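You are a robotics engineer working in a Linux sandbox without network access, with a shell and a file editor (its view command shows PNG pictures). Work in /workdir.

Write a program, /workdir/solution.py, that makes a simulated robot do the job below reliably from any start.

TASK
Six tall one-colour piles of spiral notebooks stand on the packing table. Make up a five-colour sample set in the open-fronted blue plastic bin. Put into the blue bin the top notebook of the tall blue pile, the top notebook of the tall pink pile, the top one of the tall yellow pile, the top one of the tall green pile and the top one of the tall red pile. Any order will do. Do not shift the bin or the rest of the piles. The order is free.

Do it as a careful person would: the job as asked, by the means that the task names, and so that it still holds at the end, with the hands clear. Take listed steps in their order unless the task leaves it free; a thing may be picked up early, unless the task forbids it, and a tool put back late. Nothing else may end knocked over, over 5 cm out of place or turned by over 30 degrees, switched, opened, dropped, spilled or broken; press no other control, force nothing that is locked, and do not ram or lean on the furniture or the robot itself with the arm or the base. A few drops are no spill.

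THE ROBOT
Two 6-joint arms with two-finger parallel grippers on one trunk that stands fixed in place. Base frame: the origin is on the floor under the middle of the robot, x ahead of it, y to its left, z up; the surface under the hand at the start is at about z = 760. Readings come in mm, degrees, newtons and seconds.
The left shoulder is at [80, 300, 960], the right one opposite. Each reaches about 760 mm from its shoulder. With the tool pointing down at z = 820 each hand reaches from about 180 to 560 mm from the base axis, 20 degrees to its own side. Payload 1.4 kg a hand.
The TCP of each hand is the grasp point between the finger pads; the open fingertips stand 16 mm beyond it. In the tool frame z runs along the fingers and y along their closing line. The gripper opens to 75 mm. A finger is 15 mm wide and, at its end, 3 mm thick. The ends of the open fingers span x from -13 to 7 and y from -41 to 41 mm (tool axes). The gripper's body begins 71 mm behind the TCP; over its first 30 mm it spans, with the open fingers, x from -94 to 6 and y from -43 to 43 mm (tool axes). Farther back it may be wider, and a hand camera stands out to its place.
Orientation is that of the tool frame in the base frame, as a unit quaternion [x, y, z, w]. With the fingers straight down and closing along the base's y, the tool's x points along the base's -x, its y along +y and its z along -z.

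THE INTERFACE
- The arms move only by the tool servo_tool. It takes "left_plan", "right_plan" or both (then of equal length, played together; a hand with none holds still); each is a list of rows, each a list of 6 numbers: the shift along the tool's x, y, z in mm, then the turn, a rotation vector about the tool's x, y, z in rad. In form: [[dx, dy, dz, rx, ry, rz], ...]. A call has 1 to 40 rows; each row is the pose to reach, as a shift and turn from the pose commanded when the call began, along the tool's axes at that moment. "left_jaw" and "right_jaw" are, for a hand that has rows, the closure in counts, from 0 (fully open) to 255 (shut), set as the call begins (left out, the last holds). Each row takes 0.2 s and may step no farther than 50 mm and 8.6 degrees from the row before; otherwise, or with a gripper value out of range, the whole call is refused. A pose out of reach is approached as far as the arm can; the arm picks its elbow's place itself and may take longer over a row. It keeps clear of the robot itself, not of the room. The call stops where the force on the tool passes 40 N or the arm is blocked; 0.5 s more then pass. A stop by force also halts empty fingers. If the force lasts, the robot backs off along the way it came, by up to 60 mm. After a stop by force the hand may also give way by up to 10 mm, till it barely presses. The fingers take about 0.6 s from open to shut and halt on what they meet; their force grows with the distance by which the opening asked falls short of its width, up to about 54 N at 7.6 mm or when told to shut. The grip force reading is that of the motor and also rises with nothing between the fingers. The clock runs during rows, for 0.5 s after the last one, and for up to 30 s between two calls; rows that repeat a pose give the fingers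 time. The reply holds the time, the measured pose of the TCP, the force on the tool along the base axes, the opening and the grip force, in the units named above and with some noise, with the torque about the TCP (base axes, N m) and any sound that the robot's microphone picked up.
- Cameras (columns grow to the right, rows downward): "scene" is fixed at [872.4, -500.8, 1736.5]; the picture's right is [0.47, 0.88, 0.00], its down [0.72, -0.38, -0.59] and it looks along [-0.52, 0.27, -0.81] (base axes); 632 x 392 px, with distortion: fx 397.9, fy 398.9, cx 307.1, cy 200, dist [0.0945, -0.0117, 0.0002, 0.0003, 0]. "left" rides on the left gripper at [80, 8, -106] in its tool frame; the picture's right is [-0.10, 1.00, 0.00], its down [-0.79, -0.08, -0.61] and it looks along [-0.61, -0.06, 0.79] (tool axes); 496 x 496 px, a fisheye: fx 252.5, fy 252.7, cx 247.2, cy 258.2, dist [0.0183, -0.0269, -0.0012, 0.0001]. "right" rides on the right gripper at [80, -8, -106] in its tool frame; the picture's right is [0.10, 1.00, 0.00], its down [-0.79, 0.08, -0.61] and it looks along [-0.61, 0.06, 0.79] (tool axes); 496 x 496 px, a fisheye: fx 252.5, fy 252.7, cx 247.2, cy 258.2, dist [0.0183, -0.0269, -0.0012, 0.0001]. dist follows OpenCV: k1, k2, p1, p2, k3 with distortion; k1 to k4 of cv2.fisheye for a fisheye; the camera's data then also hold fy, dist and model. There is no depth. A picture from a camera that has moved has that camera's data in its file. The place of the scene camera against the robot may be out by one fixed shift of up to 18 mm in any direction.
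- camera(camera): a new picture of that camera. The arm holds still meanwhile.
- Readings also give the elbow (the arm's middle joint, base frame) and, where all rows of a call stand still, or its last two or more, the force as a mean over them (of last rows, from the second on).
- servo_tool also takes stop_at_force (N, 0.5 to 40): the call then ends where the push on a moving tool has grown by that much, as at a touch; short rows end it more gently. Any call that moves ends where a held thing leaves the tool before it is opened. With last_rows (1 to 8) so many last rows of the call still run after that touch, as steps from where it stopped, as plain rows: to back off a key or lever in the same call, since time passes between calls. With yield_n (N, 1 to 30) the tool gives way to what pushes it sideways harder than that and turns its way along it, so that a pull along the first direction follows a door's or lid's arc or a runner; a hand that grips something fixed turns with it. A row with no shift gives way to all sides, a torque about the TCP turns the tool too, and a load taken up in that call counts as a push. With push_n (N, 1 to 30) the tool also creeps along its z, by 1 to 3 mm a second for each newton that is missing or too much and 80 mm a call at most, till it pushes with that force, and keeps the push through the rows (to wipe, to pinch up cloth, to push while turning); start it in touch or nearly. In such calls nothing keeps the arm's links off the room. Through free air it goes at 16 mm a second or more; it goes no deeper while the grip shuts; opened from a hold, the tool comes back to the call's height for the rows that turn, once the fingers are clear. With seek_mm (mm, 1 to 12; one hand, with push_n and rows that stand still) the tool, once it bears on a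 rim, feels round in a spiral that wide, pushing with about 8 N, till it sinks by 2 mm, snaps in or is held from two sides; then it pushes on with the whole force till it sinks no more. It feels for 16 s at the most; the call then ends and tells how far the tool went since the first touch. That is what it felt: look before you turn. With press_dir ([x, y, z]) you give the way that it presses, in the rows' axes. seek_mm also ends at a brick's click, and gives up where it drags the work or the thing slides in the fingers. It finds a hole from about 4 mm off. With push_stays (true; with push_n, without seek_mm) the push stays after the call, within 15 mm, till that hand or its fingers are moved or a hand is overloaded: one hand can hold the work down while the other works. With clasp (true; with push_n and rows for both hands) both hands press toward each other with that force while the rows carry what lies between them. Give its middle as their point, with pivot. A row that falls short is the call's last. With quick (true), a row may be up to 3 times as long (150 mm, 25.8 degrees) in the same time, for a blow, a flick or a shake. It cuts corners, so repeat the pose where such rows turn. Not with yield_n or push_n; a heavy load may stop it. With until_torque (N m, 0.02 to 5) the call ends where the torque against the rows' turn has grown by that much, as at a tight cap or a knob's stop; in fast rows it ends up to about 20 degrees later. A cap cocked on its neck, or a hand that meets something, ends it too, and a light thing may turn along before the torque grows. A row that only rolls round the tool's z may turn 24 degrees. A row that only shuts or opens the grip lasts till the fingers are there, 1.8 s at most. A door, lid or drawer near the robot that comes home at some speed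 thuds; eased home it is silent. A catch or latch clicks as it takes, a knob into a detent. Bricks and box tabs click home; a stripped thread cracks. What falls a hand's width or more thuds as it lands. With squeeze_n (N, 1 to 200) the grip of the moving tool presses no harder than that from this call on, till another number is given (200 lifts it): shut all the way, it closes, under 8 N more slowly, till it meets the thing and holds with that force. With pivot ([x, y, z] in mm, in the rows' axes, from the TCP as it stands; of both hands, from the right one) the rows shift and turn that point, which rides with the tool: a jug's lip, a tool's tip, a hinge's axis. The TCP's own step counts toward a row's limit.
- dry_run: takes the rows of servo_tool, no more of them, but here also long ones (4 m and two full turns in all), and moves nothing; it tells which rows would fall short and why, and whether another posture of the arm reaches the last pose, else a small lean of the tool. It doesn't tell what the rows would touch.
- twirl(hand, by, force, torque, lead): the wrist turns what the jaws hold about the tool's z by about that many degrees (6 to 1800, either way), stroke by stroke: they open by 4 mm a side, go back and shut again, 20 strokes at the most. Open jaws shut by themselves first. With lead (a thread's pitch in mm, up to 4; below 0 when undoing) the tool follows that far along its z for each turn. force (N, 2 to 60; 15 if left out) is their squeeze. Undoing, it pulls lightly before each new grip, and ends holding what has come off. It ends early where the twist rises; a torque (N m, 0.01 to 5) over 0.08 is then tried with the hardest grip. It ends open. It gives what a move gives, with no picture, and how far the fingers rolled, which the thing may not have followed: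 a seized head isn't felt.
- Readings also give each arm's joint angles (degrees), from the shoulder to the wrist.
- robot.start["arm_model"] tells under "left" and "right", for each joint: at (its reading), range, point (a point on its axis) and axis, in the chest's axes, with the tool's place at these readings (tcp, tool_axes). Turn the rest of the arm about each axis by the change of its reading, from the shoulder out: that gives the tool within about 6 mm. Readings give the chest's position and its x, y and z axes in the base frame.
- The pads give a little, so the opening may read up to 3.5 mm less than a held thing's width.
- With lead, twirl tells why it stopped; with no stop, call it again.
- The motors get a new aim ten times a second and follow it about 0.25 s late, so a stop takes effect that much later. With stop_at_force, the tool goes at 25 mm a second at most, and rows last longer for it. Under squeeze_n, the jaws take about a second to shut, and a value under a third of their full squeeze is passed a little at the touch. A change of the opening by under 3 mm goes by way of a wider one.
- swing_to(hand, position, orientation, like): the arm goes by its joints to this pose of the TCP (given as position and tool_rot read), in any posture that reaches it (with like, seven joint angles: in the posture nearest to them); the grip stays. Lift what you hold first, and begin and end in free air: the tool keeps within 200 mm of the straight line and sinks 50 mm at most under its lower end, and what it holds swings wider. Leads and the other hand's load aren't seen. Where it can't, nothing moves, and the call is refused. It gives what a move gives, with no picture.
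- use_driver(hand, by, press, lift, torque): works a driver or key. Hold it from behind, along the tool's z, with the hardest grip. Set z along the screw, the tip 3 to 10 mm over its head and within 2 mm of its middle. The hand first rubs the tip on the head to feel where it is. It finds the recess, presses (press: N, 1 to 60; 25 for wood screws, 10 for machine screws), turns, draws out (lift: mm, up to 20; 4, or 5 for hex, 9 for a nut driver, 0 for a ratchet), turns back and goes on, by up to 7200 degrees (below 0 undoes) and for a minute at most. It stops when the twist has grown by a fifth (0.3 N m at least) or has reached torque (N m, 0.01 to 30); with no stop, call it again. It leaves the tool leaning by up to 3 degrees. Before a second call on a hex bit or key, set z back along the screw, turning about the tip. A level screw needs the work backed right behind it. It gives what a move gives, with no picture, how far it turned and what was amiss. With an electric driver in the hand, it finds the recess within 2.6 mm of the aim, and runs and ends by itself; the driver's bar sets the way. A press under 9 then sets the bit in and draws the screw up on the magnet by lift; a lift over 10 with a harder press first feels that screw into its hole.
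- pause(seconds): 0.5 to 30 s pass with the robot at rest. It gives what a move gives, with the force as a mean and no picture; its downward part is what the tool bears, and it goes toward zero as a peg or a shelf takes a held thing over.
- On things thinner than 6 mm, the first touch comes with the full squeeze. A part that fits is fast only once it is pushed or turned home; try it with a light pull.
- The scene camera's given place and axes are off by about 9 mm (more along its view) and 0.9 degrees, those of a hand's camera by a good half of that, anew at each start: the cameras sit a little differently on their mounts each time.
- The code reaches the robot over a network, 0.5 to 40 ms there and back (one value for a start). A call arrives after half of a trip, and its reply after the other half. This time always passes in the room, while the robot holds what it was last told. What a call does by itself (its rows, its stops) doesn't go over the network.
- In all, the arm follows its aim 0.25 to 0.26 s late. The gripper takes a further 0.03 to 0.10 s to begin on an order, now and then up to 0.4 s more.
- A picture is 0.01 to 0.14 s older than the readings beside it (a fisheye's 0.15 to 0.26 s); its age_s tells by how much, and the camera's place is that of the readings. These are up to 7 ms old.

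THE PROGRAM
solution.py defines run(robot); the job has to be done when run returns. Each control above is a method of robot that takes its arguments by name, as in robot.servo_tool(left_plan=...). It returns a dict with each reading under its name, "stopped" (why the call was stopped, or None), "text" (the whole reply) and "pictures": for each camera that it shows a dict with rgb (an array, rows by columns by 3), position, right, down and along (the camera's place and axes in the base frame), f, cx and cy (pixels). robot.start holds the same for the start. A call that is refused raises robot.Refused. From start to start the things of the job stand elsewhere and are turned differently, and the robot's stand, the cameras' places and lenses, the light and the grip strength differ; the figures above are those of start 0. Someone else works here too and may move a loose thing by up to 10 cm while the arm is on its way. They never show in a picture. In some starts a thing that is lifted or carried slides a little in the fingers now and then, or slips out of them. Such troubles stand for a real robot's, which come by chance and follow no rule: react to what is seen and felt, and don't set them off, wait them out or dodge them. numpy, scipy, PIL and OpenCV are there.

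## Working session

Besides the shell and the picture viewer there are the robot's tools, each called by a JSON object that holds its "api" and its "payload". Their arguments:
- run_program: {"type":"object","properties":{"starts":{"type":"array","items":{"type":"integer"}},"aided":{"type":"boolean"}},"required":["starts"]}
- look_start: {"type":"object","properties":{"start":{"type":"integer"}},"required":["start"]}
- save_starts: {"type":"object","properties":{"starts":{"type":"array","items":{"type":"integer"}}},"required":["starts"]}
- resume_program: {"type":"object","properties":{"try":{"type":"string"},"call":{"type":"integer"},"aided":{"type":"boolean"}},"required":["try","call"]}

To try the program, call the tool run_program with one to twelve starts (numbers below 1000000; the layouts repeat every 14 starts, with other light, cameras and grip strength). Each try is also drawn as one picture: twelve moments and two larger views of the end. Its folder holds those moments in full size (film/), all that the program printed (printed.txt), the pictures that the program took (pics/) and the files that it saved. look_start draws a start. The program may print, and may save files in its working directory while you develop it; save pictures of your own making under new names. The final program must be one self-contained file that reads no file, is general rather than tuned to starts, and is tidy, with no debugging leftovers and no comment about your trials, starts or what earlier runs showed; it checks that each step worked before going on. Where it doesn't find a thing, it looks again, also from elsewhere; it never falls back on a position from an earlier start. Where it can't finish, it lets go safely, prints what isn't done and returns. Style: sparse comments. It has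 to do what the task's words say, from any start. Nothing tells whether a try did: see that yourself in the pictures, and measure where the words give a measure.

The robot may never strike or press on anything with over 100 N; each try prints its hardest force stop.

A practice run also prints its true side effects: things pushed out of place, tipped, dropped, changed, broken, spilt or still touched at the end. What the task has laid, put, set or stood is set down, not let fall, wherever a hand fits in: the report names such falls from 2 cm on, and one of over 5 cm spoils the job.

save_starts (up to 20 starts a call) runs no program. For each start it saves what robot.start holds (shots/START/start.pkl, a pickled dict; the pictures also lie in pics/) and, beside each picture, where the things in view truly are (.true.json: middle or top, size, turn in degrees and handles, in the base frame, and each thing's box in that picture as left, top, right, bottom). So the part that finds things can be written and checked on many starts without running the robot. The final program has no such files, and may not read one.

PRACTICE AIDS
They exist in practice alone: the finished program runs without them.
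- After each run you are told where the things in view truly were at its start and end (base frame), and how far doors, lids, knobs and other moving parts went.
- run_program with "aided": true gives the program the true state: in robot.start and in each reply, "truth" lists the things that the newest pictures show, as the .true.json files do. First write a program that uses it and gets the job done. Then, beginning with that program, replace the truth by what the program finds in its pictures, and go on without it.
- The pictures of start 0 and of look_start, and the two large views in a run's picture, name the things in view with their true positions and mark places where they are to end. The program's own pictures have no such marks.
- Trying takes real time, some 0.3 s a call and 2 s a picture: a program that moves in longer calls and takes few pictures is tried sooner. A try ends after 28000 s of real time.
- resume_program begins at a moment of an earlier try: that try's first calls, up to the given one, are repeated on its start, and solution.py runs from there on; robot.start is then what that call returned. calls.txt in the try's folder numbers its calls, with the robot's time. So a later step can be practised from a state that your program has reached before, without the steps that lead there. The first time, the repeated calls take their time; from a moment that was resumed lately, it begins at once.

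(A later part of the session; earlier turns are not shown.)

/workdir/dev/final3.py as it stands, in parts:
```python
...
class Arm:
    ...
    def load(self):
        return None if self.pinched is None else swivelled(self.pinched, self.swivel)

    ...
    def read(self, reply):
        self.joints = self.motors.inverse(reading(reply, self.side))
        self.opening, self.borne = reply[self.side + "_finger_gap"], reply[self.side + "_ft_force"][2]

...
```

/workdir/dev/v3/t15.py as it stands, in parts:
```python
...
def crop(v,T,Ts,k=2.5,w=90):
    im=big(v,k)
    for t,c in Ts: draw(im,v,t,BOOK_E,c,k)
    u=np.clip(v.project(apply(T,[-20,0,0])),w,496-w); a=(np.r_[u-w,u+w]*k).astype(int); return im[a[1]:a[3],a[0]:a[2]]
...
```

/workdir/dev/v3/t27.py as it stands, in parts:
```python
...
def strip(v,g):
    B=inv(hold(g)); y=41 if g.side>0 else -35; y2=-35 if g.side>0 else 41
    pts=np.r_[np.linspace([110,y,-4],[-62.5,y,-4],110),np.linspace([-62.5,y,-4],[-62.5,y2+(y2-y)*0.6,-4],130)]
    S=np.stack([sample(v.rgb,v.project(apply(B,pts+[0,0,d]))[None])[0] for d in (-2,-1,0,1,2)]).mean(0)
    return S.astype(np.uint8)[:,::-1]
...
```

View /workdir/tmp/m.png

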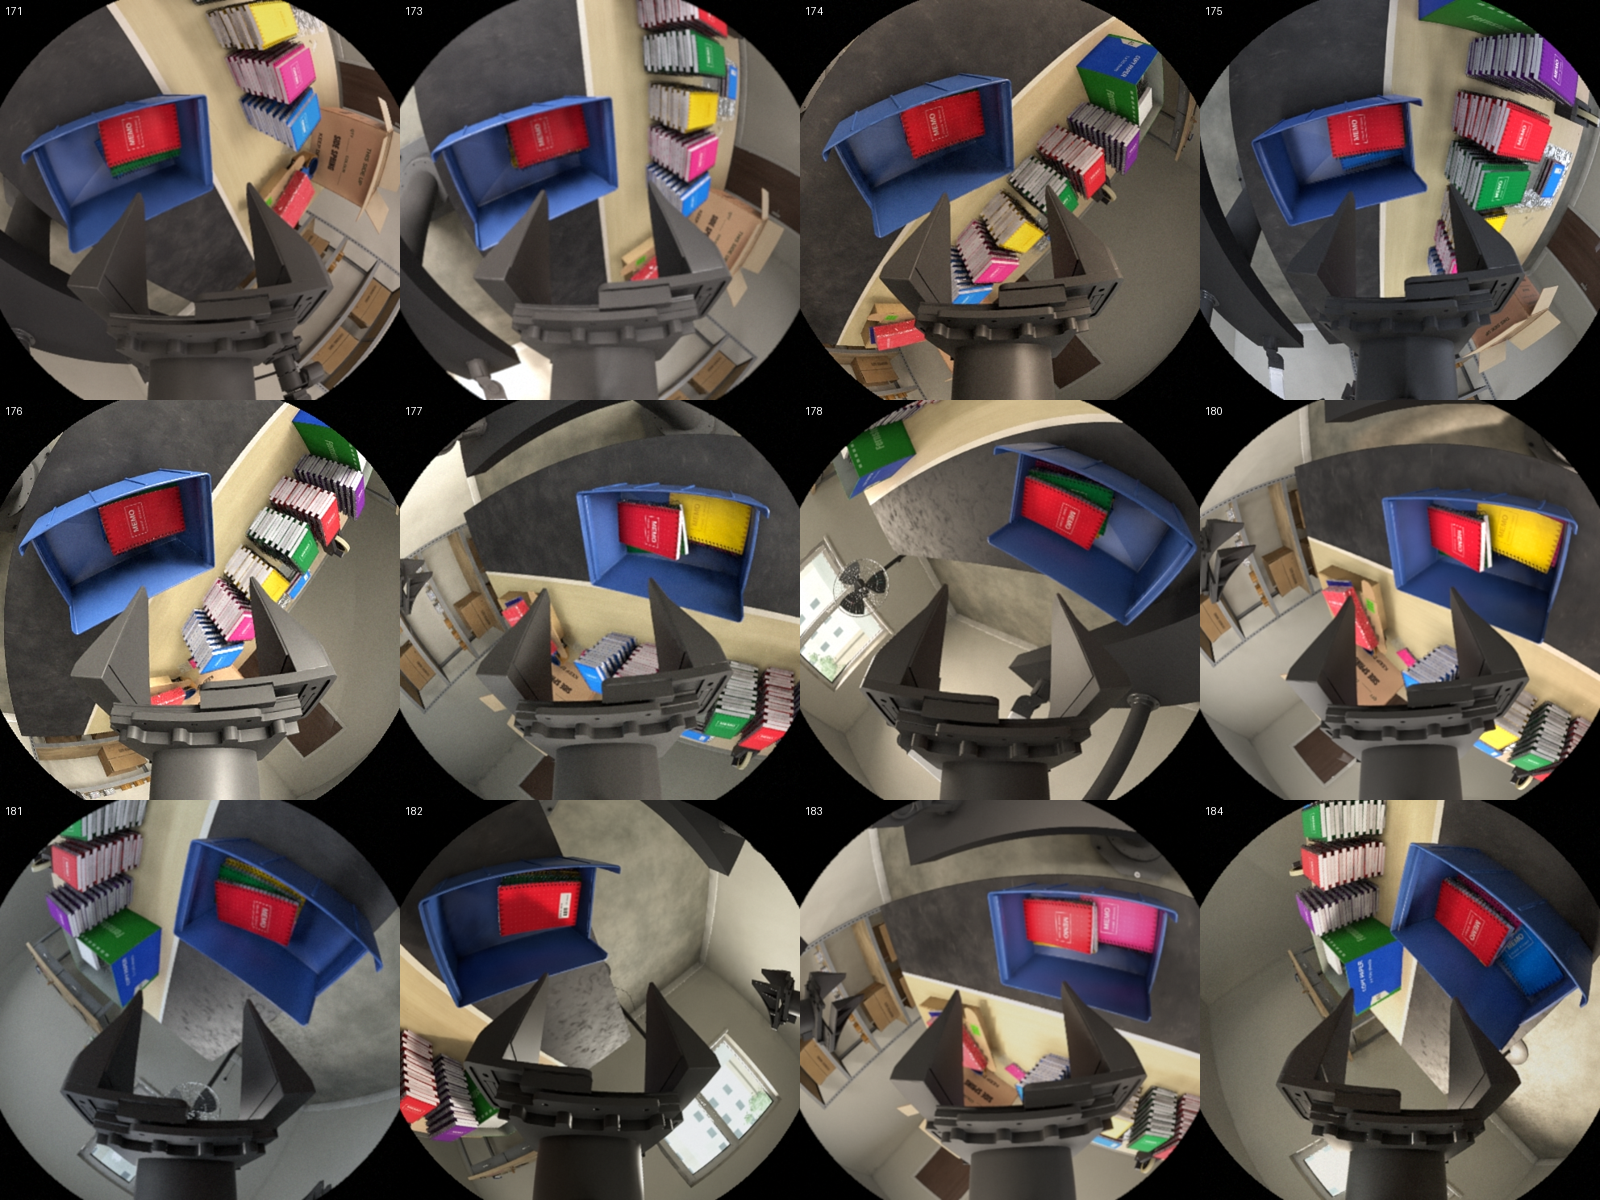

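View /workdir/runs/050_start175/film.png

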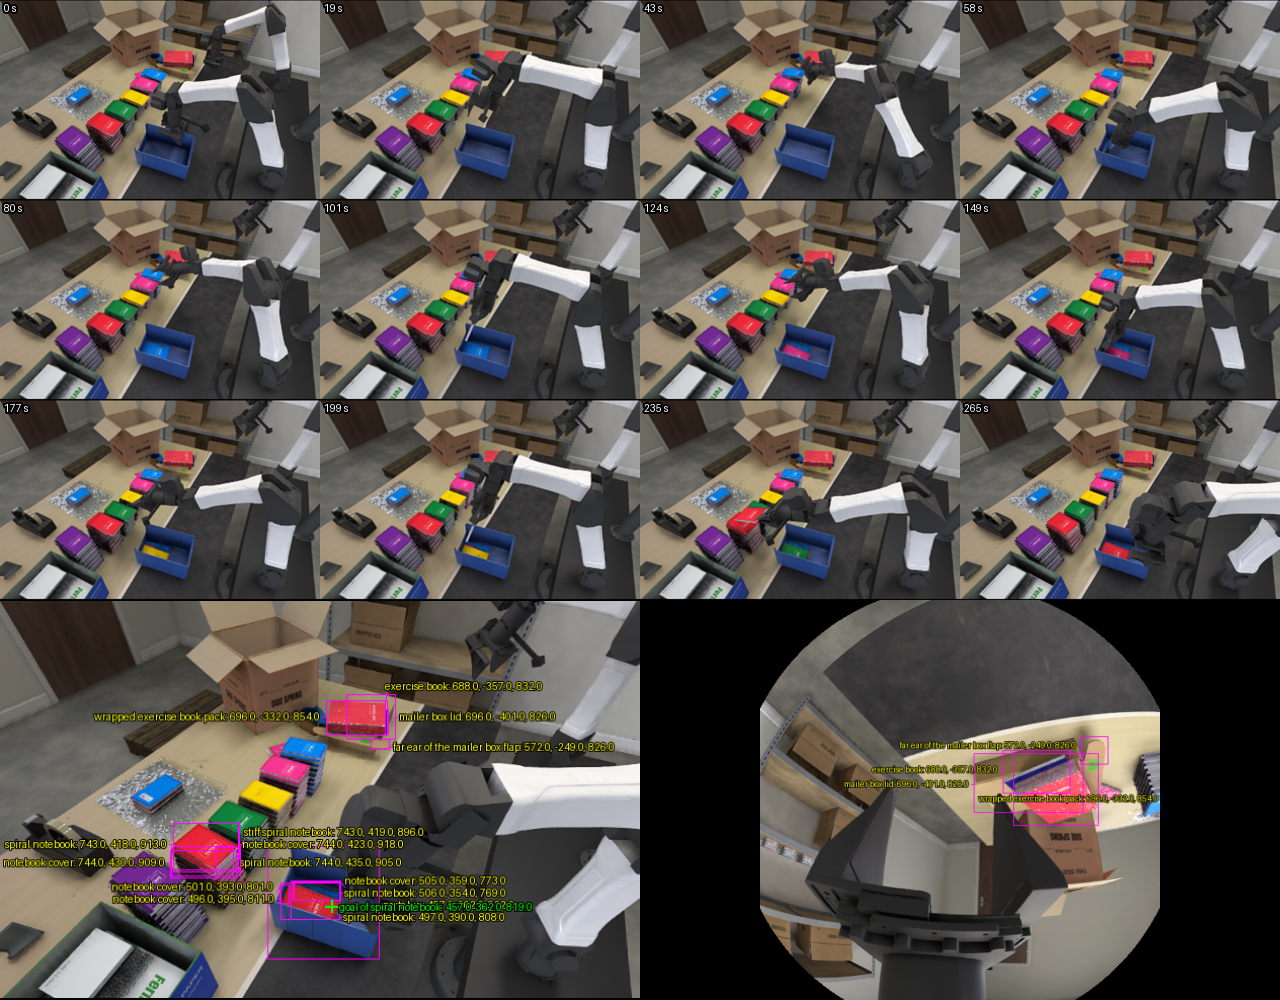

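```bash
cd /workdir && python3 - <<'EOF'
import glob, json, numpy as np
from PIL import Image, ImageDraw
W=Image.new('RGB',(5*260,4*260))
for row,n in enumerate((177,180,183,184)):
    fs=[f for f in sorted(glob.glob(f'runs/050_start{n}/pics/*.png')) if 'scene' not in f]
    P=[json.load(open(f[:-4]+'.json')) for f in fs]
    down=[p['along'][2]<-0.6 and p['position'][2]>1020 for p in P]
    z=[p['position'][2] for p in P]
    # three looks over the bin in a row: high, low, high again; the last follows the release
    idx=[i for i in range(2,len(fs)) if z[i]-z[i-1]>25 and z[i-2]-z[i-1]>25 and np.linalg.norm(np.subtract(P[i]['position'],P[i-2]['position']))<60]
    print(n,len(fs),idx)
    for k,i in enumerate(idx[:5]):
        im=Image.open(fs[i]).convert('RGB').crop((150,0,496,346)).resize((260,260)); ImageDraw.Draw(im).text((3,3),str(n),fill=(255,255,255)); W.paste(im,(260*k,260*row))
W.save('tmp/m.png')
EOF
```

```text
177 39 [9, 16, 23, 31, 38]
180 39 [9, 16, 31, 38]
183 40 [9, 16, 25, 32, 39]
184 38 [9, 16, 23, 30, 37]
```

View /workdir/tmp/m.png

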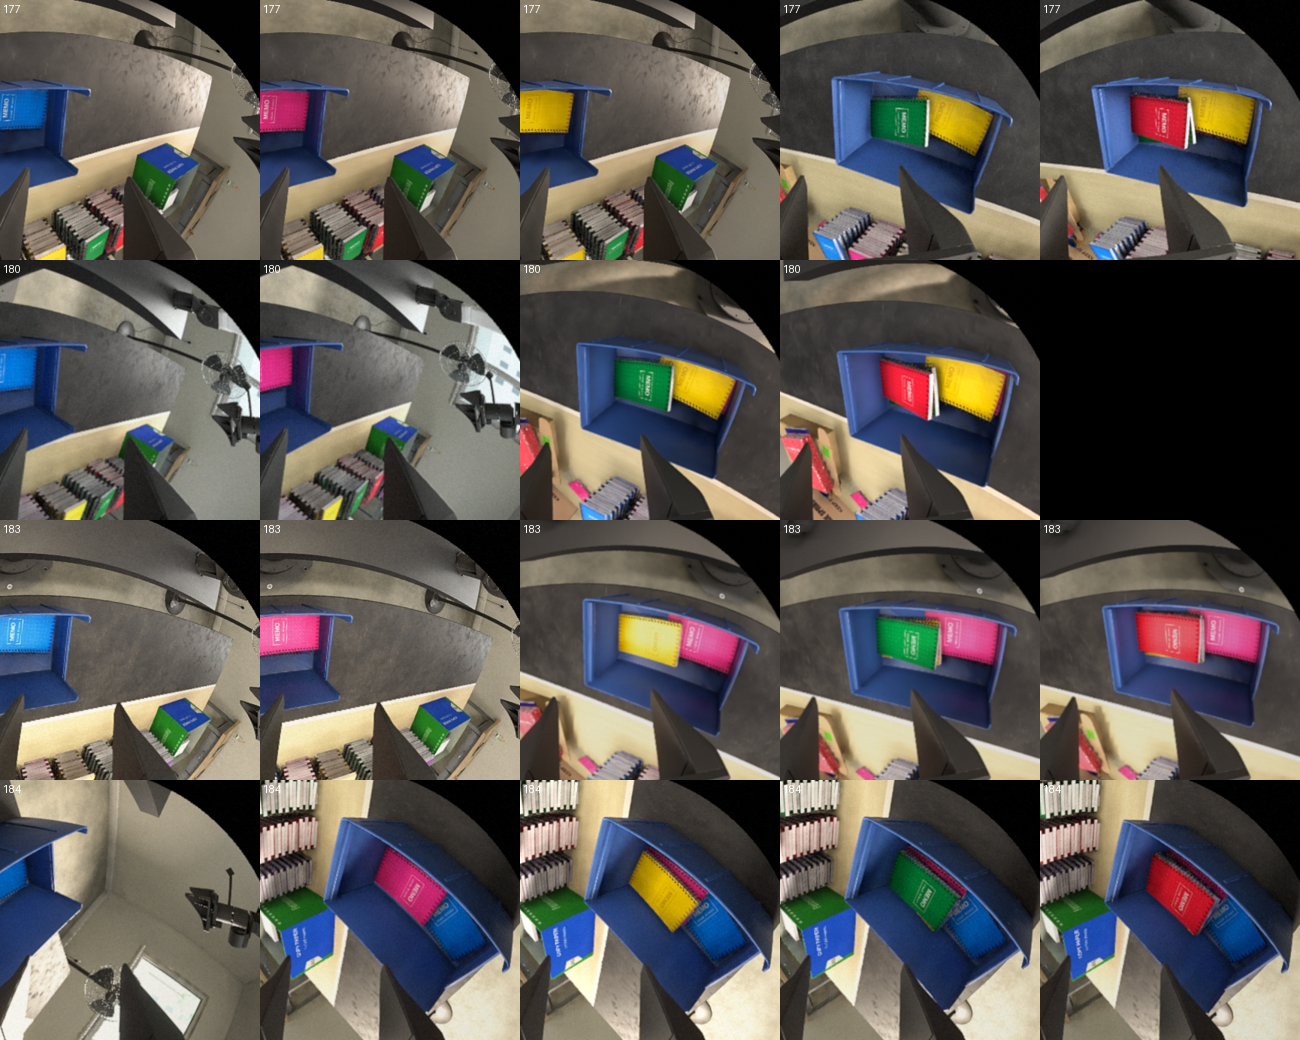

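{"api": "run_program", "payload": {"starts": [157,159,160]}}

```text
start 157: the program ran to its end; ended at 250 s after 138 calls; force stops 0; side effects: none; picture: runs/051_start157/film.png
truly, at the start (base frame, mm): spiral notebook middle [715.0, -75.0, 906.0], turned 90.0 degrees; parts bin middle [399.0, 61.0, 822.0], turned -113.0 degrees; spiral notebook middle [720.0, 28.0, 906.0], turned 90.0 degrees; spiral notebook middle [715.0, 142.0, 896.0], turned 90.0 degrees; spiral notebook middle [719.0, 372.0, 924.0], turned 90.0 degrees; spiral notebook middle [714.0, 262.0, 916.0], turned 90.0 degrees; far ear of the mailer box flap middle [572.0, -299.0, 826.0], turned to 0.0 degrees (shut 95.0, open 0.0); mailer box flap middle [681.0, -295.0, 826.0], turned to 0.1 degrees (shut 100.0, open 0.0); wrapped exercise book pack middle [696.0, -382.0, 854.0], turned -68.0 degrees; exercise book middle [688.0, -407.0, 832.0], turned -70.0 degrees; notebook cover middle [714.0, 267.0, 919.0], turned to -0.0 degrees (shut 0.0, open 185.0); notebook cover middle [719.0, 376.0, 928.0], turned to -0.0 degrees (shut 0.0, open 185.0); spiral notebook middle [732.0, 278.0, 896.0], turned -90.0 degrees; notebook cover middle [732.0, 273.0, 900.0], turned to -0.0 degrees (shut 0.0, open 185.0); stiff spiral notebook middle [733.0, 277.0, 878.0], turned -88.0 degrees; mailer box lid middle [696.0, -451.0, 826.0], turned to -0.0 degrees (shut 0.0, open 170.0)
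truly, at the end (base frame, mm): parts bin middle [399.0, 61.0, 822.0], turned -113.0 degrees; spiral notebook middle [443.0, 59.0, 791.0], turned 58.0 degrees; spiral notebook middle [444.0, 59.0, 812.0], turned 68.0 degrees; far ear of the mailer box flap middle [572.0, -299.0, 826.0], turned to 0.0 degrees (shut 95.0, open 0.0); wrapped exercise book pack middle [696.0, -382.0, 854.0], turned -68.0 degrees; exercise book middle [688.0, -407.0, 832.0], turned -70.0 degrees; mailer box lid middle [696.0, -451.0, 826.0], turned to -0.0 degrees (shut 0.0, open 170.0); binding coil middle [689.0, 658.0, 886.0], turned -176.0 degrees; notebook cover middle [744.0, 373.0, 918.0], turned to -0.0 degrees (shut 0.0, open 185.0); spiral notebook middle [744.0, 386.0, 905.0], turned -94.0 degrees; spiral notebook middle [743.0, 369.0, 913.0], turned 86.0 degrees; mailer box flap middle [681.0, -295.0, 826.0], turned to 0.1 degrees (shut 100.0, open 0.0); stiff spiral notebook middle [743.0, 370.0, 896.0], turned 88.0 degrees; binding coil middle [704.0, 659.0, 886.0], turned -176.0 degrees; stiff spiral notebook middle [746.0, 385.0, 888.0], turned -94.0 degrees; spiral notebook middle [771.0, 498.0, 940.0], turned 84.0 degrees
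truly, parts that move: far ear of the mailer box flap turns from 95 (shut) to 0 (open) degrees: 0 at the start, 0 to 0 on the way, 0 at the end; mailer box flap turns from 100 (shut) to 0 (open) degrees: 0.1 at the start, 0.1 to 0.1 on the way, 0.1 at the end; notebook cover turns from 0 (shut) to 185 (open) degrees: -0 at the start, -0 to -0 on the way, -0 at the end; notebook cover turns from 0 (shut) to 185 (open) degrees: -0 at the start, -0 to -0 on the way, -0 at the end; notebook cover turns from 0 (shut) to 185 (open) degrees: -0 at the start, -0 to -0 on the way, -0 at the end; mailer box lid turns from 0 (shut) to 170 (open) degrees: -0 at the start, -0 to -0 on the way, -0 at the end; notebook cover turns from 0 (shut) to 185 (open) degrees: -0 at the start, -0 to -0 on the way, -0 at the end; notebook cover turns from 0 (shut) to 185 (open) degrees: -0 at the start, -0 to -0 on the way, -0 at the end
All five notebooks lie in the bin.

start 159: the program ran to its end; ended at 226 s after 132 calls; force stops 0; side effects: none; picture: runs/051_start159/film.png
truly, at the start (base frame, mm): spiral notebook middle [765.0, -25.0, 906.0], turned 90.0 degrees; parts bin middle [434.0, 160.0, 822.0], turned -89.0 degrees; spiral notebook middle [770.0, 78.0, 906.0], turned 90.0 degrees; spiral notebook middle [765.0, 192.0, 896.0], turned 90.0 degrees; spiral notebook middle [769.0, 422.0, 924.0], turned 90.0 degrees; spiral notebook middle [764.0, 312.0, 916.0], turned 90.0 degrees; far ear of the mailer box flap middle [622.0, -249.0, 826.0], turned to 0.0 degrees (shut 95.0, open 0.0); mailer box flap middle [731.0, -245.0, 826.0], turned to 0.1 degrees (shut 100.0, open 0.0); exercise book middle [738.0, -357.0, 832.0], turned -70.0 degrees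; wrapped exercise book pack middle [746.0, -332.0, 854.0], turned -68.0 degrees; notebook cover middle [764.0, 317.0, 919.0], turned to -0.0 degrees (shut 0.0, open 185.0); mailer box lid middle [746.0, -401.0, 826.0], turned to -0.0 degrees (shut 0.0, open 170.0); mailer box middle [746.0, -398.0, 792.0], turned 95.0 degrees; notebook cover middle [765.0, 196.0, 900.0], turned to -0.0 degrees (shut 0.0, open 185.0); notebook cover middle [782.0, 323.0, 900.0], turned to -0.0 degrees (shut 0.0, open 185.0); spiral notebook middle [782.0, 328.0, 896.0], turned -90.0 degrees
truly, at the end (base frame, mm): parts bin middle [434.0, 160.0, 822.0], turned -89.0 degrees; spiral notebook middle [477.0, 179.0, 779.0], turned 84.0 degrees; spiral notebook middle [479.0, 186.0, 789.0], turned 88.0 degrees; spiral notebook middle [478.0, 187.0, 808.0], turned 90.0 degrees; spiral notebook middle [479.0, 172.0, 800.0], turned 89.0 degrees; notebook cover middle [479.0, 192.0, 811.0], turned to -0.0 degrees (shut 0.0, open 185.0); notebook cover middle [479.0, 177.0, 804.0], turned to -0.0 degrees (shut 0.0, open 185.0); notebook cover middle [477.0, 184.0, 782.0], turned to -0.0 degrees (shut 0.0, open 185.0); far ear of the mailer box flap middle [622.0, -249.0, 826.0], turned to 0.0 degrees (shut 95.0, open 0.0)
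truly, parts that move: far ear of the mailer box flap turns from 95 (shut) to 0 (open) degrees: 0 at the start, 0 to 0 on the way, 0 at the end; mailer box flap turns from 100 (shut) to 0 (open) degrees: 0.1 at the start, 0.1 to 0.1 on the way, 0.1 at the end; notebook cover turns from 0 (shut) to 185 (open) degrees: -0 at the start, -0 to -0 on the way, -0 at the end; mailer box lid turns from 0 (shut) to 170 (open) degrees: -0 at the start, -0 to -0 on the way, -0 at the end; notebook cover turns from 0 (shut) to 185 (open) degrees: -0 at the start, -0 to -0 on the way, -0 at the end; notebook cover turns from 0 (shut) to 185 (open) degrees: -0 at the start, -0 to -0 on the way, -0 at the end; notebook cover turns from 0 (shut) to 185 (open) degrees: -0 at the start, -0 to -0 on the way, -0 at the end; notebook cover turns from 0 (shut) to 185 (open) degrees: -0 at the start, -0 to -0 on the way, -0 at the end
All five notebooks lie in the bin.

start 160: the program ran to its end; ended at 272 s after 151 calls; force stops 0; side effects: none; picture: runs/051_start160/film.png
truly, at the start (base frame, mm): spiral notebook middle [715.0, -75.0, 906.0], turned 90.0 degrees; parts bin middle [418.0, 184.0, 822.0], turned -33.0 degrees; spiral notebook middle [720.0, 28.0, 906.0], turned 90.0 degrees; spiral notebook middle [715.0, 142.0, 896.0], turned 90.0 degrees; spiral notebook middle [719.0, 372.0, 924.0], turned 90.0 degrees; spiral notebook middle [714.0, 262.0, 916.0], turned 90.0 degrees; far ear of the mailer box flap middle [572.0, -299.0, 826.0], turned to 0.0 degrees (shut 95.0, open 0.0); mailer box flap middle [681.0, -295.0, 826.0], turned to 0.1 degrees (shut 100.0, open 0.0); wrapped exercise book pack middle [696.0, -382.0, 854.0], turned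 -68.0 degrees; exercise book middle [688.0, -407.0, 832.0], turned -70.0 degrees; notebook cover middle [714.0, 267.0, 919.0], turned to -0.0 degrees (shut 0.0, open 185.0); notebook cover middle [719.0, 376.0, 928.0], turned to -0.0 degrees (shut 0.0, open 185.0); spiral notebook middle [732.0, 278.0, 896.0], turned -90.0 degrees; notebook cover middle [732.0, 273.0, 900.0], turned to -0.0 degrees (shut 0.0, open 185.0); stiff spiral notebook middle [733.0, 277.0, 878.0], turned -88.0 degrees; mailer box lid middle [696.0, -451.0, 826.0], turned to -0.0 degrees (shut 0.0, open 170.0)
truly, at the end (base frame, mm): spiral notebook middle [427.0, 231.0, 769.0], turned 144.0 degrees; parts bin middle [418.0, 184.0, 822.0], turned -33.0 degrees; spiral notebook middle [445.0, 225.0, 780.0], turned 147.0 degrees; spiral notebook middle [429.0, 230.0, 789.0], turned 142.0 degrees; spiral notebook middle [430.0, 226.0, 809.0], turned 145.0 degrees; spiral notebook middle [423.0, 235.0, 798.0], turned 143.0 degrees; notebook cover middle [426.0, 229.0, 812.0], turned to -0.0 degrees (shut 0.0, open 185.0); notebook cover middle [418.0, 238.0, 801.0], turned to -0.0 degrees (shut 0.0, open 185.0); far ear of the mailer box flap middle [572.0, -299.0, 826.0], turned to 0.0 degrees (shut 95.0, open 0.0); notebook cover middle [423.0, 234.0, 773.0], turned to -0.0 degrees (shut 0.0, open 185.0); notebook cover middle [441.0, 228.0, 784.0], turned to -0.0 degrees (shut 0.0, open 185.0); exercise book middle [688.0, -407.0, 832.0], turned -70.0 degrees; wrapped exercise book pack middle [696.0, -382.0, 854.0], turned -68.0 degrees; mailer box lid middle [696.0, -451.0, 826.0], turned to -0.0 degrees (shut 0.0, open 170.0); notebook cover middle [744.0, 373.0, 918.0], turned to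 -0.0 degrees (shut 0.0, open 185.0); binding coil middle [689.0, 658.0, 886.0], turned -176.0 degrees
truly, parts that move: far ear of the mailer box flap turns from 95 (shut) to 0 (open) degrees: 0 at the start, 0 to 0 on the way, 0 at the end; mailer box flap turns from 100 (shut) to 0 (open) degrees: 0.1 at the start, 0.1 to 0.1 on the way, 0.1 at the end; notebook cover turns from 0 (shut) to 185 (open) degrees: -0 at the start, -0 to -0 on the way, -0 at the end; notebook cover turns from 0 (shut) to 185 (open) degrees: -0 at the start, -0 to -0 on the way, -0 at the end; notebook cover turns from 0 (shut) to 185 (open) degrees: -0 at the start, -0 to -0 on the way, -0 at the end; mailer box lid turns from 0 (shut) to 170 (open) degrees: -0 at the start, -0 to -0 on the way, -0 at the end; notebook cover turns from 0 (shut) to 185 (open) degrees: -0 at the start, -0 to -0 on the way, -0 at the end; notebook cover turns from 0 (shut) to 185 (open) degrees: -0 at the start, -0 to -0 on the way, -0 at the end
green: the left arm stopped in row 8 (left hand): the held thing left the tool; the commanded pose is now the measured one
All five notebooks lie in the bin.
```

```bash
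cd /workdir/dev && cmp ../solution.py final3.py && python3 - <<'EOF'
import ast,re,tokenize,io
s=open('../solution.py').read(); t=ast.parse(s)
for f in ast.walk(t):
    if isinstance(f,ast.FunctionDef):
        st={n.id for n in ast.walk(f) if isinstance(n,ast.Name) and isinstance(n.ctx,ast.Store)}|{a.arg for a in f.args.args}
        ld={n.id for n in ast.walk(f) if isinstance(n,ast.Name) and isinstance(n.ctx,ast.Load)}
        u=st-ld-{'_','self'}
        if u: print('unused',f.name,u)
        if len(re.findall(r'\b%s\b'%f.name,s))<2 and f.name not in('run','__init__'): print('uncalled',f.name)
at={n.attr for n in ast.walk(t) if isinstance(n,ast.Attribute) and isinstance(n.ctx,ast.Store)}-{n.attr for n in ast.walk(t) if isinstance(n,ast.Attribute) and isinstance(n.ctx,ast.Load)}
print('attrs',at)
for k in tokenize.generate_tokens(io.StringIO(s).readline):
    if k.type==tokenize.COMMENT: print(k.start[0],k.string)
print([l.strip() for l in s.split('\n') if 'print(' in l and 'def ' not in l and 'cover_print' not in l])
print(re.findall(r'\n{4,}',s), [i for i,l in enumerate(s.split('\n')) if l!=l.rstrip()])
EOF
```

```text
attrs set()
351 # A notebook's frame: x from the label end to the far end, y away from the spiral, origin on the cover.
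553 # The bin's frame: x from the open front to the back wall, origin under the middle of its floor.
661 # side: 1 with the camera away from the spiral; pitch: fingers against the cover; skew: fingers within its plane.
663 # way: 1 with the foot toward the back wall; swerve: off the bin's axis; face: 1 with the cover up; slant: on a corner.
862 # A notebook that lies flat is wider than the fingers open; only its coil stands out enough to be nipped.
867 # hand: the tool in the frame of the notebook; goal: the pose to slide the notebook to, if any.
1149 # Pictures are older than their readings, so an arm that trails gets time to come to rest.
1572 # From here the wall may hide the notebook's tip, which reads as a swivel the other way.
1724 # The two hands' cameras never quite agree, so each further look is judged more leniently.
['print(f"{what}: {setback}")', 'print("Not seen in the bin: " + ", ".join(missing) if missing else "All five notebooks lie in the bin.")']
[] []
```

{"api": "run_program", "payload": {"starts": [186,193]}}

```text
start 186: the simulator could not run this start; take another

start 193: the simulator could not run this start; take another
```

{"api": "run_program", "payload": {"starts": [185,187,188,189,190,191,192,194,195,196,197,198]}}

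```text
start 185: the program ran to its end; ended at 317 s after 138 calls; force stops 0; side effects: none; picture: runs/053_start185/film.png
truly, at the start (base frame, mm): spiral notebook middle [715.0, -75.0, 906.0], turned 90.0 degrees; parts bin middle [399.0, 61.0, 822.0], turned -113.0 degrees; spiral notebook middle [720.0, 28.0, 906.0], turned 90.0 degrees; spiral notebook middle [715.0, 142.0, 896.0], turned 90.0 degrees; spiral notebook middle [719.0, 372.0, 924.0], turned 90.0 degrees; spiral notebook middle [714.0, 262.0, 916.0], turned 90.0 degrees; far ear of the mailer box flap middle [572.0, -299.0, 826.0], turned to 0.0 degrees (shut 95.0, open 0.0); mailer box flap middle [681.0, -295.0, 826.0], turned to 0.1 degrees (shut 100.0, open 0.0); wrapped exercise book pack middle [696.0, -382.0, 854.0], turned -68.0 degrees; exercise book middle [688.0, -407.0, 832.0], turned -70.0 degrees; notebook cover middle [714.0, 267.0, 919.0], turned to -0.0 degrees (shut 0.0, open 185.0); notebook cover middle [719.0, 376.0, 928.0], turned to -0.0 degrees (shut 0.0, open 185.0); spiral notebook middle [732.0, 278.0, 896.0], turned -90.0 degrees; notebook cover middle [732.0, 273.0, 900.0], turned to -0.0 degrees (shut 0.0, open 185.0); stiff spiral notebook middle [733.0, 277.0, 878.0], turned -88.0 degrees; mailer box lid middle [696.0, -451.0, 826.0], turned to -0.0 degrees (shut 0.0, open 170.0)
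truly, at the end (base frame, mm): parts bin middle [399.0, 61.0, 822.0], turned -113.0 degrees; spiral notebook middle [437.0, 62.0, 789.0], turned 63.0 degrees; spiral notebook middle [444.0, 56.0, 809.0], turned 65.0 degrees; far ear of the mailer box flap middle [572.0, -299.0, 826.0], turned to 0.0 degrees (shut 95.0, open 0.0); wrapped exercise book pack middle [696.0, -382.0, 854.0], turned -68.0 degrees; exercise book middle [688.0, -407.0, 832.0], turned -70.0 degrees; mailer box lid middle [696.0, -451.0, 826.0], turned to -0.0 degrees (shut 0.0, open 170.0); binding coil middle [689.0, 658.0, 886.0], turned -176.0 degrees; notebook cover middle [744.0, 373.0, 918.0], turned to -0.0 degrees (shut 0.0, open 185.0); notebook cover middle [744.0, 380.0, 909.0], turned to -0.0 degrees (shut 0.0, open 185.0); spiral notebook middle [744.0, 385.0, 905.0], turned -94.0 degrees; mailer box flap middle [681.0, -295.0, 826.0], turned to 0.1 degrees (shut 100.0, open 0.0); spiral notebook middle [743.0, 368.0, 913.0], turned 86.0 degrees; stiff spiral notebook middle [743.0, 369.0, 896.0], turned 88.0 degrees; stiff spiral notebook middle [746.0, 385.0, 888.0], turned -94.0 degrees; binding coil middle [704.0, 659.0, 886.0], turned -176.0 degrees
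truly, parts that move: far ear of the mailer box flap turns from 95 (shut) to 0 (open) degrees: 0 at the start, 0 to 0 on the way, 0 at the end; mailer box flap turns from 100 (shut) to 0 (open) degrees: 0.1 at the start, 0.1 to 0.1 on the way, 0.1 at the end; notebook cover turns from 0 (shut) to 185 (open) degrees: -0 at the start, -0 to -0 on the way, -0 at the end; notebook cover turns from 0 (shut) to 185 (open) degrees: -0 at the start, -0 to -0 on the way, -0 at the end; notebook cover turns from 0 (shut) to 185 (open) degrees: -0 at the start, -0 to -0 on the way, -0 at the end; mailer box lid turns from 0 (shut) to 170 (open) degrees: -0 at the start, -0 to -0 on the way, -0 at the end; notebook cover turns from 0 (shut) to 185 (open) degrees: -0 at the start, -0 to -0 on the way, -0 at the end; notebook cover turns from 0 (shut) to 185 (open) degrees: -0 at the start, -0 to -0 on the way, -0 at the end
All five notebooks lie in the bin.

start 187: the program ran to its end; ended at 288 s after 134 calls; force stops 0; side effects: none; picture: runs/053_start187/film.png
truly, at the start (base frame, mm): spiral notebook middle [765.0, -25.0, 906.0], turned 90.0 degrees; parts bin middle [434.0, 160.0, 822.0], turned -89.0 degrees; spiral notebook middle [770.0, 78.0, 906.0], turned 90.0 degrees; spiral notebook middle [765.0, 192.0, 896.0], turned 90.0 degrees; spiral notebook middle [769.0, 422.0, 924.0], turned 90.0 degrees; spiral notebook middle [764.0, 312.0, 916.0], turned 90.0 degrees; far ear of the mailer box flap middle [622.0, -249.0, 826.0], turned to 0.0 degrees (shut 95.0, open 0.0); mailer box flap middle [731.0, -245.0, 826.0], turned to 0.1 degrees (shut 100.0, open 0.0); exercise book middle [738.0, -357.0, 832.0], turned -70.0 degrees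; wrapped exercise book pack middle [746.0, -332.0, 854.0], turned -68.0 degrees; mailer box lid middle [746.0, -401.0, 826.0], turned to -0.0 degrees (shut 0.0, open 170.0); notebook cover middle [764.0, 317.0, 919.0], turned to -0.0 degrees (shut 0.0, open 185.0); mailer box middle [746.0, -398.0, 792.0], turned 95.0 degrees; notebook cover middle [765.0, 196.0, 900.0], turned to -0.0 degrees (shut 0.0, open 185.0); spiral notebook middle [782.0, 328.0, 896.0], turned -90.0 degrees; stiff spiral notebook middle [783.0, 327.0, 878.0], turned -88.0 degrees
truly, at the end (base frame, mm): spiral notebook middle [480.0, 151.0, 769.0], turned 93.0 degrees; parts bin middle [434.0, 160.0, 822.0], turned -89.0 degrees; spiral notebook middle [476.0, 178.0, 789.0], turned 82.0 degrees; spiral notebook middle [479.0, 182.0, 809.0], turned 88.0 degrees; notebook cover middle [479.0, 187.0, 812.0], turned to -0.0 degrees (shut 0.0, open 185.0); notebook cover middle [479.0, 192.0, 801.0], turned to -0.0 degrees (shut 0.0, open 185.0); notebook cover middle [477.0, 183.0, 792.0], turned to -0.0 degrees (shut 0.0, open 185.0); far ear of the mailer box flap middle [622.0, -249.0, 826.0], turned to 0.0 degrees (shut 95.0, open 0.0); notebook cover middle [479.0, 156.0, 773.0], turned to -0.0 degrees (shut 0.0, open 185.0)
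truly, parts that move: far ear of the mailer box flap turns from 95 (shut) to 0 (open) degrees: 0 at the start, 0 to 0 on the way, 0 at the end; mailer box flap turns from 100 (shut) to 0 (open) degrees: 0.1 at the start, 0.1 to 0.1 on the way, 0.1 at the end; mailer box lid turns from 0 (shut) to 170 (open) degrees: -0 at the start, -0 to -0 on the way, -0 at the end; notebook cover turns from 0 (shut) to 185 (open) degrees: -0 at the start, -0 to -0 on the way, -0 at the end; notebook cover turns from 0 (shut) to 185 (open) degrees: -0 at the start, -0 to -0 on the way, -0 at the end; notebook cover turns from 0 (shut) to 185 (open) degrees: -0 at the start, -0 to -0 on the way, -0 at the end; notebook cover turns from 0 (shut) to 185 (open) degrees: -0 at the start, -0 to -0 on the way, -0 at the end; notebook cover turns from 0 (shut) to 185 (open) degrees: -0 at the start, -0 to -0 on the way, -0 at the end
All five notebooks lie in the bin.

start 188: the program ran to its end; ended at 288 s after 134 calls; force stops 0; side effects: none; picture: runs/053_start188/film.png
truly, at the start (base frame, mm): spiral notebook middle [715.0, -75.0, 906.0], turned 90.0 degrees; parts bin middle [418.0, 184.0, 822.0], turned -33.0 degrees; spiral notebook middle [720.0, 28.0, 906.0], turned 90.0 degrees; spiral notebook middle [715.0, 142.0, 896.0], turned 90.0 degrees; spiral notebook middle [719.0, 372.0, 924.0], turned 90.0 degrees; spiral notebook middle [714.0, 262.0, 916.0], turned 90.0 degrees; far ear of the mailer box flap middle [572.0, -299.0, 826.0], turned to 0.0 degrees (shut 95.0, open 0.0); mailer box flap middle [681.0, -295.0, 826.0], turned to 0.1 degrees (shut 100.0, open 0.0); wrapped exercise book pack middle [696.0, -382.0, 854.0], turned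 -68.0 degrees; exercise book middle [688.0, -407.0, 832.0], turned -70.0 degrees; notebook cover middle [714.0, 267.0, 919.0], turned to -0.0 degrees (shut 0.0, open 185.0); notebook cover middle [719.0, 376.0, 928.0], turned to -0.0 degrees (shut 0.0, open 185.0); spiral notebook middle [732.0, 278.0, 896.0], turned -90.0 degrees; notebook cover middle [732.0, 273.0, 900.0], turned to -0.0 degrees (shut 0.0, open 185.0); stiff spiral notebook middle [733.0, 277.0, 878.0], turned -88.0 degrees; mailer box lid middle [696.0, -451.0, 826.0], turned to -0.0 degrees (shut 0.0, open 170.0)
truly, at the end (base frame, mm): spiral notebook middle [432.0, 229.0, 769.0], turned 144.0 degrees; parts bin middle [418.0, 184.0, 822.0], turned -33.0 degrees; spiral notebook middle [424.0, 233.0, 779.0], turned 144.0 degrees; spiral notebook middle [436.0, 228.0, 789.0], turned 144.0 degrees; spiral notebook middle [437.0, 228.0, 810.0], turned 147.0 degrees; spiral notebook middle [424.0, 234.0, 798.0], turned 144.0 degrees; notebook cover middle [433.0, 231.0, 813.0], turned to -0.0 degrees (shut 0.0, open 185.0); notebook cover middle [420.0, 237.0, 801.0], turned to -0.0 degrees (shut 0.0, open 185.0); notebook cover middle [432.0, 231.0, 793.0], turned to -0.0 degrees (shut 0.0, open 185.0); notebook cover middle [420.0, 236.0, 783.0], turned to -0.0 degrees (shut 0.0, open 185.0); far ear of the mailer box flap middle [572.0, -299.0, 826.0], turned to 0.0 degrees (shut 95.0, open 0.0); exercise book middle [688.0, -407.0, 832.0], turned -70.0 degrees; wrapped exercise book pack middle [696.0, -382.0, 854.0], turned -68.0 degrees; mailer box lid middle [696.0, -451.0, 826.0], turned to -0.0 degrees (shut 0.0, open 170.0); binding coil middle [689.0, 658.0, 886.0], turned -176.0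 degrees; notebook cover middle [744.0, 374.0, 918.0], turned to -0.0 degrees (shut 0.0, open 185.0)
truly, parts that move: far ear of the mailer box flap turns from 95 (shut) to 0 (open) degrees: 0 at the start, 0 to 0 on the way, 0 at the end; mailer box flap turns from 100 (shut) to 0 (open) degrees: 0.1 at the start, 0.1 to 0.1 on the way, 0.1 at the end; notebook cover turns from 0 (shut) to 185 (open) degrees: -0 at the start, -0 to -0 on the way, -0 at the end; notebook cover turns from 0 (shut) to 185 (open) degrees: -0 at the start, -0 to -0 on the way, -0 at the end; notebook cover turns from 0 (shut) to 185 (open) degrees: -0 at the start, -0 to -0 on the way, -0 at the end; mailer box lid turns from 0 (shut) to 170 (open) degrees: -0 at the start, -0 to -0 on the way, -0 at the end; notebook cover turns from 0 (shut) to 185 (open) degrees: -0 at the start, -0 to -0 on the way, -0 at the end; notebook cover turns from 0 (shut) to 185 (open) degrees: -0 at the start, -0 to -0 on the way, -0 at the end
All five notebooks lie in the bin.

start 189: the program ran to its end; ended at 285 s after 145 calls; force stops 0; side effects: none; picture: runs/053_start189/film.png
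truly, at the start (base frame, mm): spiral notebook middle [715.0, -25.0, 906.0], turned 90.0 degrees; parts bin middle [457.0, 362.0, 822.0], turned 100.0 degrees; spiral notebook middle [720.0, 78.0, 906.0], turned 90.0 degrees; spiral notebook middle [715.0, 192.0, 896.0], turned 90.0 degrees; spiral notebook middle [719.0, 422.0, 924.0], turned 90.0 degrees; spiral notebook middle [714.0, 312.0, 916.0], turned 90.0 degrees; far ear of the mailer box flap middle [572.0, -249.0, 826.0], turned to 0.0 degrees (shut 95.0, open 0.0); mailer box flap middle [681.0, -245.0, 826.0], turned to 0.1 degrees (shut 100.0, open 0.0); exercise book middle [688.0, -357.0, 832.0], turned -70.0 degrees; wrapped exercise book pack middle [696.0, -332.0, 854.0], turned -68.0 degrees; notebook cover middle [714.0, 317.0, 919.0], turned to -0.0 degrees (shut 0.0, open 185.0); mailer box lid middle [696.0, -401.0, 826.0], turned to -0.0 degrees (shut 0.0, open 170.0); mailer box middle [696.0, -398.0, 792.0], turned 95.0 degrees; notebook cover middle [715.0, 196.0, 900.0], turned to -0.0 degrees (shut 0.0, open 185.0); notebook cover middle [732.0, 323.0, 900.0], turned to -0.0 degrees (shut 0.0, open 185.0); spiral notebook middle [732.0, 328.0, 896.0], turned -90.0 degrees
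truly, at the end (base frame, mm): spiral notebook middle [505.0, 353.0, 769.0], turned 106.0 degrees; parts bin middle [457.0, 362.0, 822.0], turned 100.0 degrees; spiral notebook middle [500.0, 385.0, 789.0], turned 96.0 degrees; spiral notebook middle [496.0, 391.0, 808.0], turned 99.0 degrees; notebook cover middle [495.0, 397.0, 811.0], turned to -0.0 degrees (shut 0.0, open 185.0); notebook cover middle [499.0, 402.0, 800.0], turned to -0.0 degrees (shut 0.0, open 185.0); notebook cover middle [503.0, 358.0, 773.0], turned to -0.0 degrees (shut 0.0, open 185.0); far ear of the mailer box flap middle [572.0, -249.0, 826.0], turned to 0.0 degrees (shut 95.0, open 0.0); exercise book middle [688.0, -357.0, 832.0], turned -70.0 degrees; mailer box lid middle [696.0, -401.0, 826.0], turned to -0.0 degrees (shut 0.0, open 170.0); wrapped exercise book pack middle [696.0, -332.0, 854.0], turned -68.0 degrees; notebook cover middle [744.0, 423.0, 918.0], turned to -0.0 degrees (shut 0.0, open 185.0); spiral notebook middle [743.0, 419.0, 913.0], turned 86.0 degrees; notebook cover middle [744.0, 431.0, 909.0], turned to -0.0 degrees (shut 0.0, open 185.0); spiral notebook middle [744.0, 436.0, 905.0], turned -94.0 degrees; stiff spiral notebook middle [743.0, 420.0, 896.0], turned 88.0 degrees
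truly, parts that move: far ear of the mailer box flap turns from 95 (shut) to 0 (open) degrees: 0 at the start, 0 to 0 on the way, 0 at the end; mailer box flap turns from 100 (shut) to 0 (open) degrees: 0.1 at the start, 0.1 to 0.1 on the way, 0.1 at the end; notebook cover turns from 0 (shut) to 185 (open) degrees: -0 at the start, -0 to -0 on the way, -0 at the end; mailer box lid turns from 0 (shut) to 170 (open) degrees: -0 at the start, -0 to -0 on the way, -0 at the end; notebook cover turns from 0 (shut) to 185 (open) degrees: -0 at the start, -0 to -0 on the way, -0 at the end; notebook cover turns from 0 (shut) to 185 (open) degrees: -0 at the start, -0 to -0 on the way, -0 at the end; notebook cover turns from 0 (shut) to 185 (open) degrees: -0 at the start, -0 to -0 on the way, -0 at the end; notebook cover turns from 0 (shut) to 185 (open) degrees: -0 at the start, -0 to -0 on the way, -0 at the end
All five notebooks lie in the bin.

start 190: the program ran to its end; ended at 281 s after 134 calls; force stops 0; side effects: none; picture: runs/053_start190/film.png
truly, at the start (base frame, mm): spiral notebook middle [715.0, -75.0, 906.0], turned 90.0 degrees; parts bin middle [390.0, 99.0, 822.0], turned -45.0 degrees; spiral notebook middle [720.0, 28.0, 906.0], turned 90.0 degrees; spiral notebook middle [715.0, 142.0, 896.0], turned 90.0 degrees; spiral notebook middle [719.0, 372.0, 924.0], turned 90.0 degrees; spiral notebook middle [714.0, 262.0, 916.0], turned 90.0 degrees; far ear of the mailer box flap middle [572.0, -299.0, 826.0], turned to 0.0 degrees (shut 95.0, open 0.0); mailer box flap middle [681.0, -295.0, 826.0], turned to 0.1 degrees (shut 100.0, open 0.0); wrapped exercise book pack middle [696.0, -382.0, 854.0], turned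 -68.0 degrees; exercise book middle [688.0, -407.0, 832.0], turned -70.0 degrees; notebook cover middle [714.0, 267.0, 919.0], turned to -0.0 degrees (shut 0.0, open 185.0); notebook cover middle [719.0, 376.0, 928.0], turned to -0.0 degrees (shut 0.0, open 185.0); spiral notebook middle [732.0, 278.0, 896.0], turned -90.0 degrees; stiff spiral notebook middle [733.0, 277.0, 878.0], turned -88.0 degrees; stiff spiral notebook middle [735.0, 261.0, 887.0], turned 91.0 degrees; stiff spiral notebook middle [736.0, 277.0, 861.0], turned -90.0 degrees
truly, at the end (base frame, mm): spiral notebook middle [411.0, 140.0, 769.0], turned 130.0 degrees; parts bin middle [390.0, 99.0, 822.0], turned -45.0 degrees; spiral notebook middle [408.0, 147.0, 779.0], turned 130.0 degrees; spiral notebook middle [419.0, 136.0, 810.0], turned 134.0 degrees; spiral notebook middle [408.0, 147.0, 798.0], turned 131.0 degrees; far ear of the mailer box flap middle [572.0, -299.0, 826.0], turned to 0.0 degrees (shut 95.0, open 0.0); notebook cover middle [405.0, 151.0, 802.0], turned to -0.0 degrees (shut 0.0, open 185.0); notebook cover middle [416.0, 140.0, 813.0], turned to -0.0 degrees (shut 0.0, open 185.0); notebook cover middle [405.0, 151.0, 783.0], turned to -0.0 degrees (shut 0.0, open 185.0); notebook cover middle [408.0, 144.0, 773.0], turned to -0.0 degrees (shut 0.0, open 185.0); exercise book middle [688.0, -407.0, 832.0], turned -70.0 degrees; wrapped exercise book pack middle [696.0, -382.0, 854.0], turned -68.0 degrees; mailer box lid middle [696.0, -451.0, 826.0], turned to -0.0 degrees (shut 0.0, open 170.0); notebook cover middle [744.0, 373.0, 918.0], turned to -0.0 degrees (shut 0.0, open 185.0); notebook cover middle [744.0, 381.0, 909.0], turned to -0.0 degrees (shut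 0.0, open 185.0); spiral notebook middle [744.0, 385.0, 905.0], turned -94.0 degrees
truly, parts that move: far ear of the mailer box flap turns from 95 (shut) to 0 (open) degrees: 0 at the start, 0 to 0 on the way, 0 at the end; mailer box flap turns from 100 (shut) to 0 (open) degrees: 0.1 at the start, 0.1 to 0.1 on the way, 0.1 at the end; notebook cover turns from 0 (shut) to 185 (open) degrees: -0 at the start, -0 to -0 on the way, -0 at the end; notebook cover turns from 0 (shut) to 185 (open) degrees: -0 at the start, -0 to -0 on the way, -0 at the end; mailer box lid turns from 0 (shut) to 170 (open) degrees: -0 at the start, -0 to -0 on the way, -0 at the end; notebook cover turns from 0 (shut) to 185 (open) degrees: -0 at the start, -0 to -0 on the way, -0 at the end; notebook cover turns from 0 (shut) to 185 (open) degrees: -0 at the start, -0 to -0 on the way, -0 at the end; near ear of the mailer box flap turns from 95 (shut) to 0 (open) degrees: 0 at the start, 0 to 0 on the way, 0 at the end
All five notebooks lie in the bin.

start 191: the program ran to its end; ended at 314 s after 148 calls; force stops 0; side effects: none; picture: runs/053_start191/film.png
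truly, at the start (base frame, mm): spiral notebook middle [715.0, -125.0, 906.0], turned 90.0 degrees; parts bin middle [392.0, 56.0, 822.0], turned 175.0 degrees; spiral notebook middle [720.0, -22.0, 906.0], turned 90.0 degrees; spiral notebook middle [715.0, 92.0, 896.0], turned 90.0 degrees; spiral notebook middle [719.0, 322.0, 924.0], turned 90.0 degrees; spiral notebook middle [714.0, 212.0, 916.0], turned 90.0 degrees; far ear of the mailer box flap middle [572.0, -349.0, 826.0], turned to 0.0 degrees (shut 95.0, open 0.0); mailer box flap middle [681.0, -345.0, 826.0], turned to 0.1 degrees (shut 100.0, open 0.0); notebook cover middle [719.0, 326.0, 928.0], turned to -0.0 degrees (shut 0.0, open 185.0); wrapped exercise book pack middle [696.0, -432.0, 854.0], turned -68.0 degrees; notebook cover middle [714.0, 217.0, 919.0], turned to -0.0 degrees (shut 0.0, open 185.0); exercise book middle [688.0, -457.0, 832.0], turned -70.0 degrees; spiral notebook middle [732.0, 228.0, 896.0], turned -90.0 degrees; stiff spiral notebook middle [733.0, 227.0, 878.0], turned -88.0 degrees; stiff spiral notebook middle [743.0, 320.0, 896.0], turned 88.0 degrees; stiff spiral notebook middle [736.0, 227.0, 861.0], turned -90.0 degrees
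truly, at the end (base frame, mm): spiral notebook middle [377.0, 100.0, 769.0], turned 167.0 degrees; parts bin middle [392.0, 56.0, 822.0], turned 175.0 degrees; spiral notebook middle [383.0, 97.0, 779.0], turned 168.0 degrees; spiral notebook middle [375.0, 99.0, 789.0], turned 168.0 degrees; spiral notebook middle [378.0, 6.0, 802.0], turned -6.0 degrees; spiral notebook middle [387.0, 10.0, 793.0], turned 5.0 degrees; far ear of the mailer box flap middle [572.0, -349.0, 826.0], turned to 0.0 degrees (shut 95.0, open 0.0); wrapped exercise book pack middle [696.0, -432.0, 854.0], turned -68.0 degrees; binding coil middle [689.0, 608.0, 886.0], turned -176.0 degrees; exercise book middle [688.0, -457.0, 832.0], turned -70.0 degrees; mailer box lid middle [696.0, -501.0, 826.0], turned to -0.0 degrees (shut 0.0, open 170.0); binding coil middle [704.0, 609.0, 886.0], turned -176.0 degrees; mailer box flap middle [681.0, -345.0, 826.0], turned to 0.1 degrees (shut 100.0, open 0.0); binding coil middle [718.0, 610.0, 886.0], turned -176.0 degrees; ream of copy paper middle [699.0, 617.0, 842.0], turned 93.0 degrees; notebook cover middle [771.0, 453.0, 944.0], turned to -0.0 degrees (shut 0.0, open 185.0)
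truly, parts that move: far ear of the mailer box flap turns from 95 (shut) to 0 (open) degrees: 0 at the start, 0 to 0 on the way, 0 at the end; mailer box flap turns from 100 (shut) to 0 (open) degrees: 0.1 at the start, 0.1 to 0.1 on the way, 0.1 at the end; notebook cover turns from 0 (shut) to 185 (open) degrees: -0 at the start, -0 to -0 on the way, -0 at the end; notebook cover turns from 0 (shut) to 185 (open) degrees: -0 at the start, -0 to -0 on the way, -0 at the end; notebook cover turns from 0 (shut) to 185 (open) degrees: -0 at the start, -0 to -0 on the way, -0 at the end; notebook cover turns from 0 (shut) to 185 (open) degrees: -0 at the start, -0 to -0 on the way, -0 at the end; mailer box lid turns from 0 (shut) to 170 (open) degrees: -0 at the start, -0 to -0 on the way, -0 at the end; notebook cover turns from 0 (shut) to 185 (open) degrees: -0 at the start, -0 to -0 on the way, -0 at the end
All five notebooks lie in the bin.

start 192: the program ran to its end; ended at 327 s after 139 calls; force stops 0; side effects: none; picture: runs/053_start192/film.png
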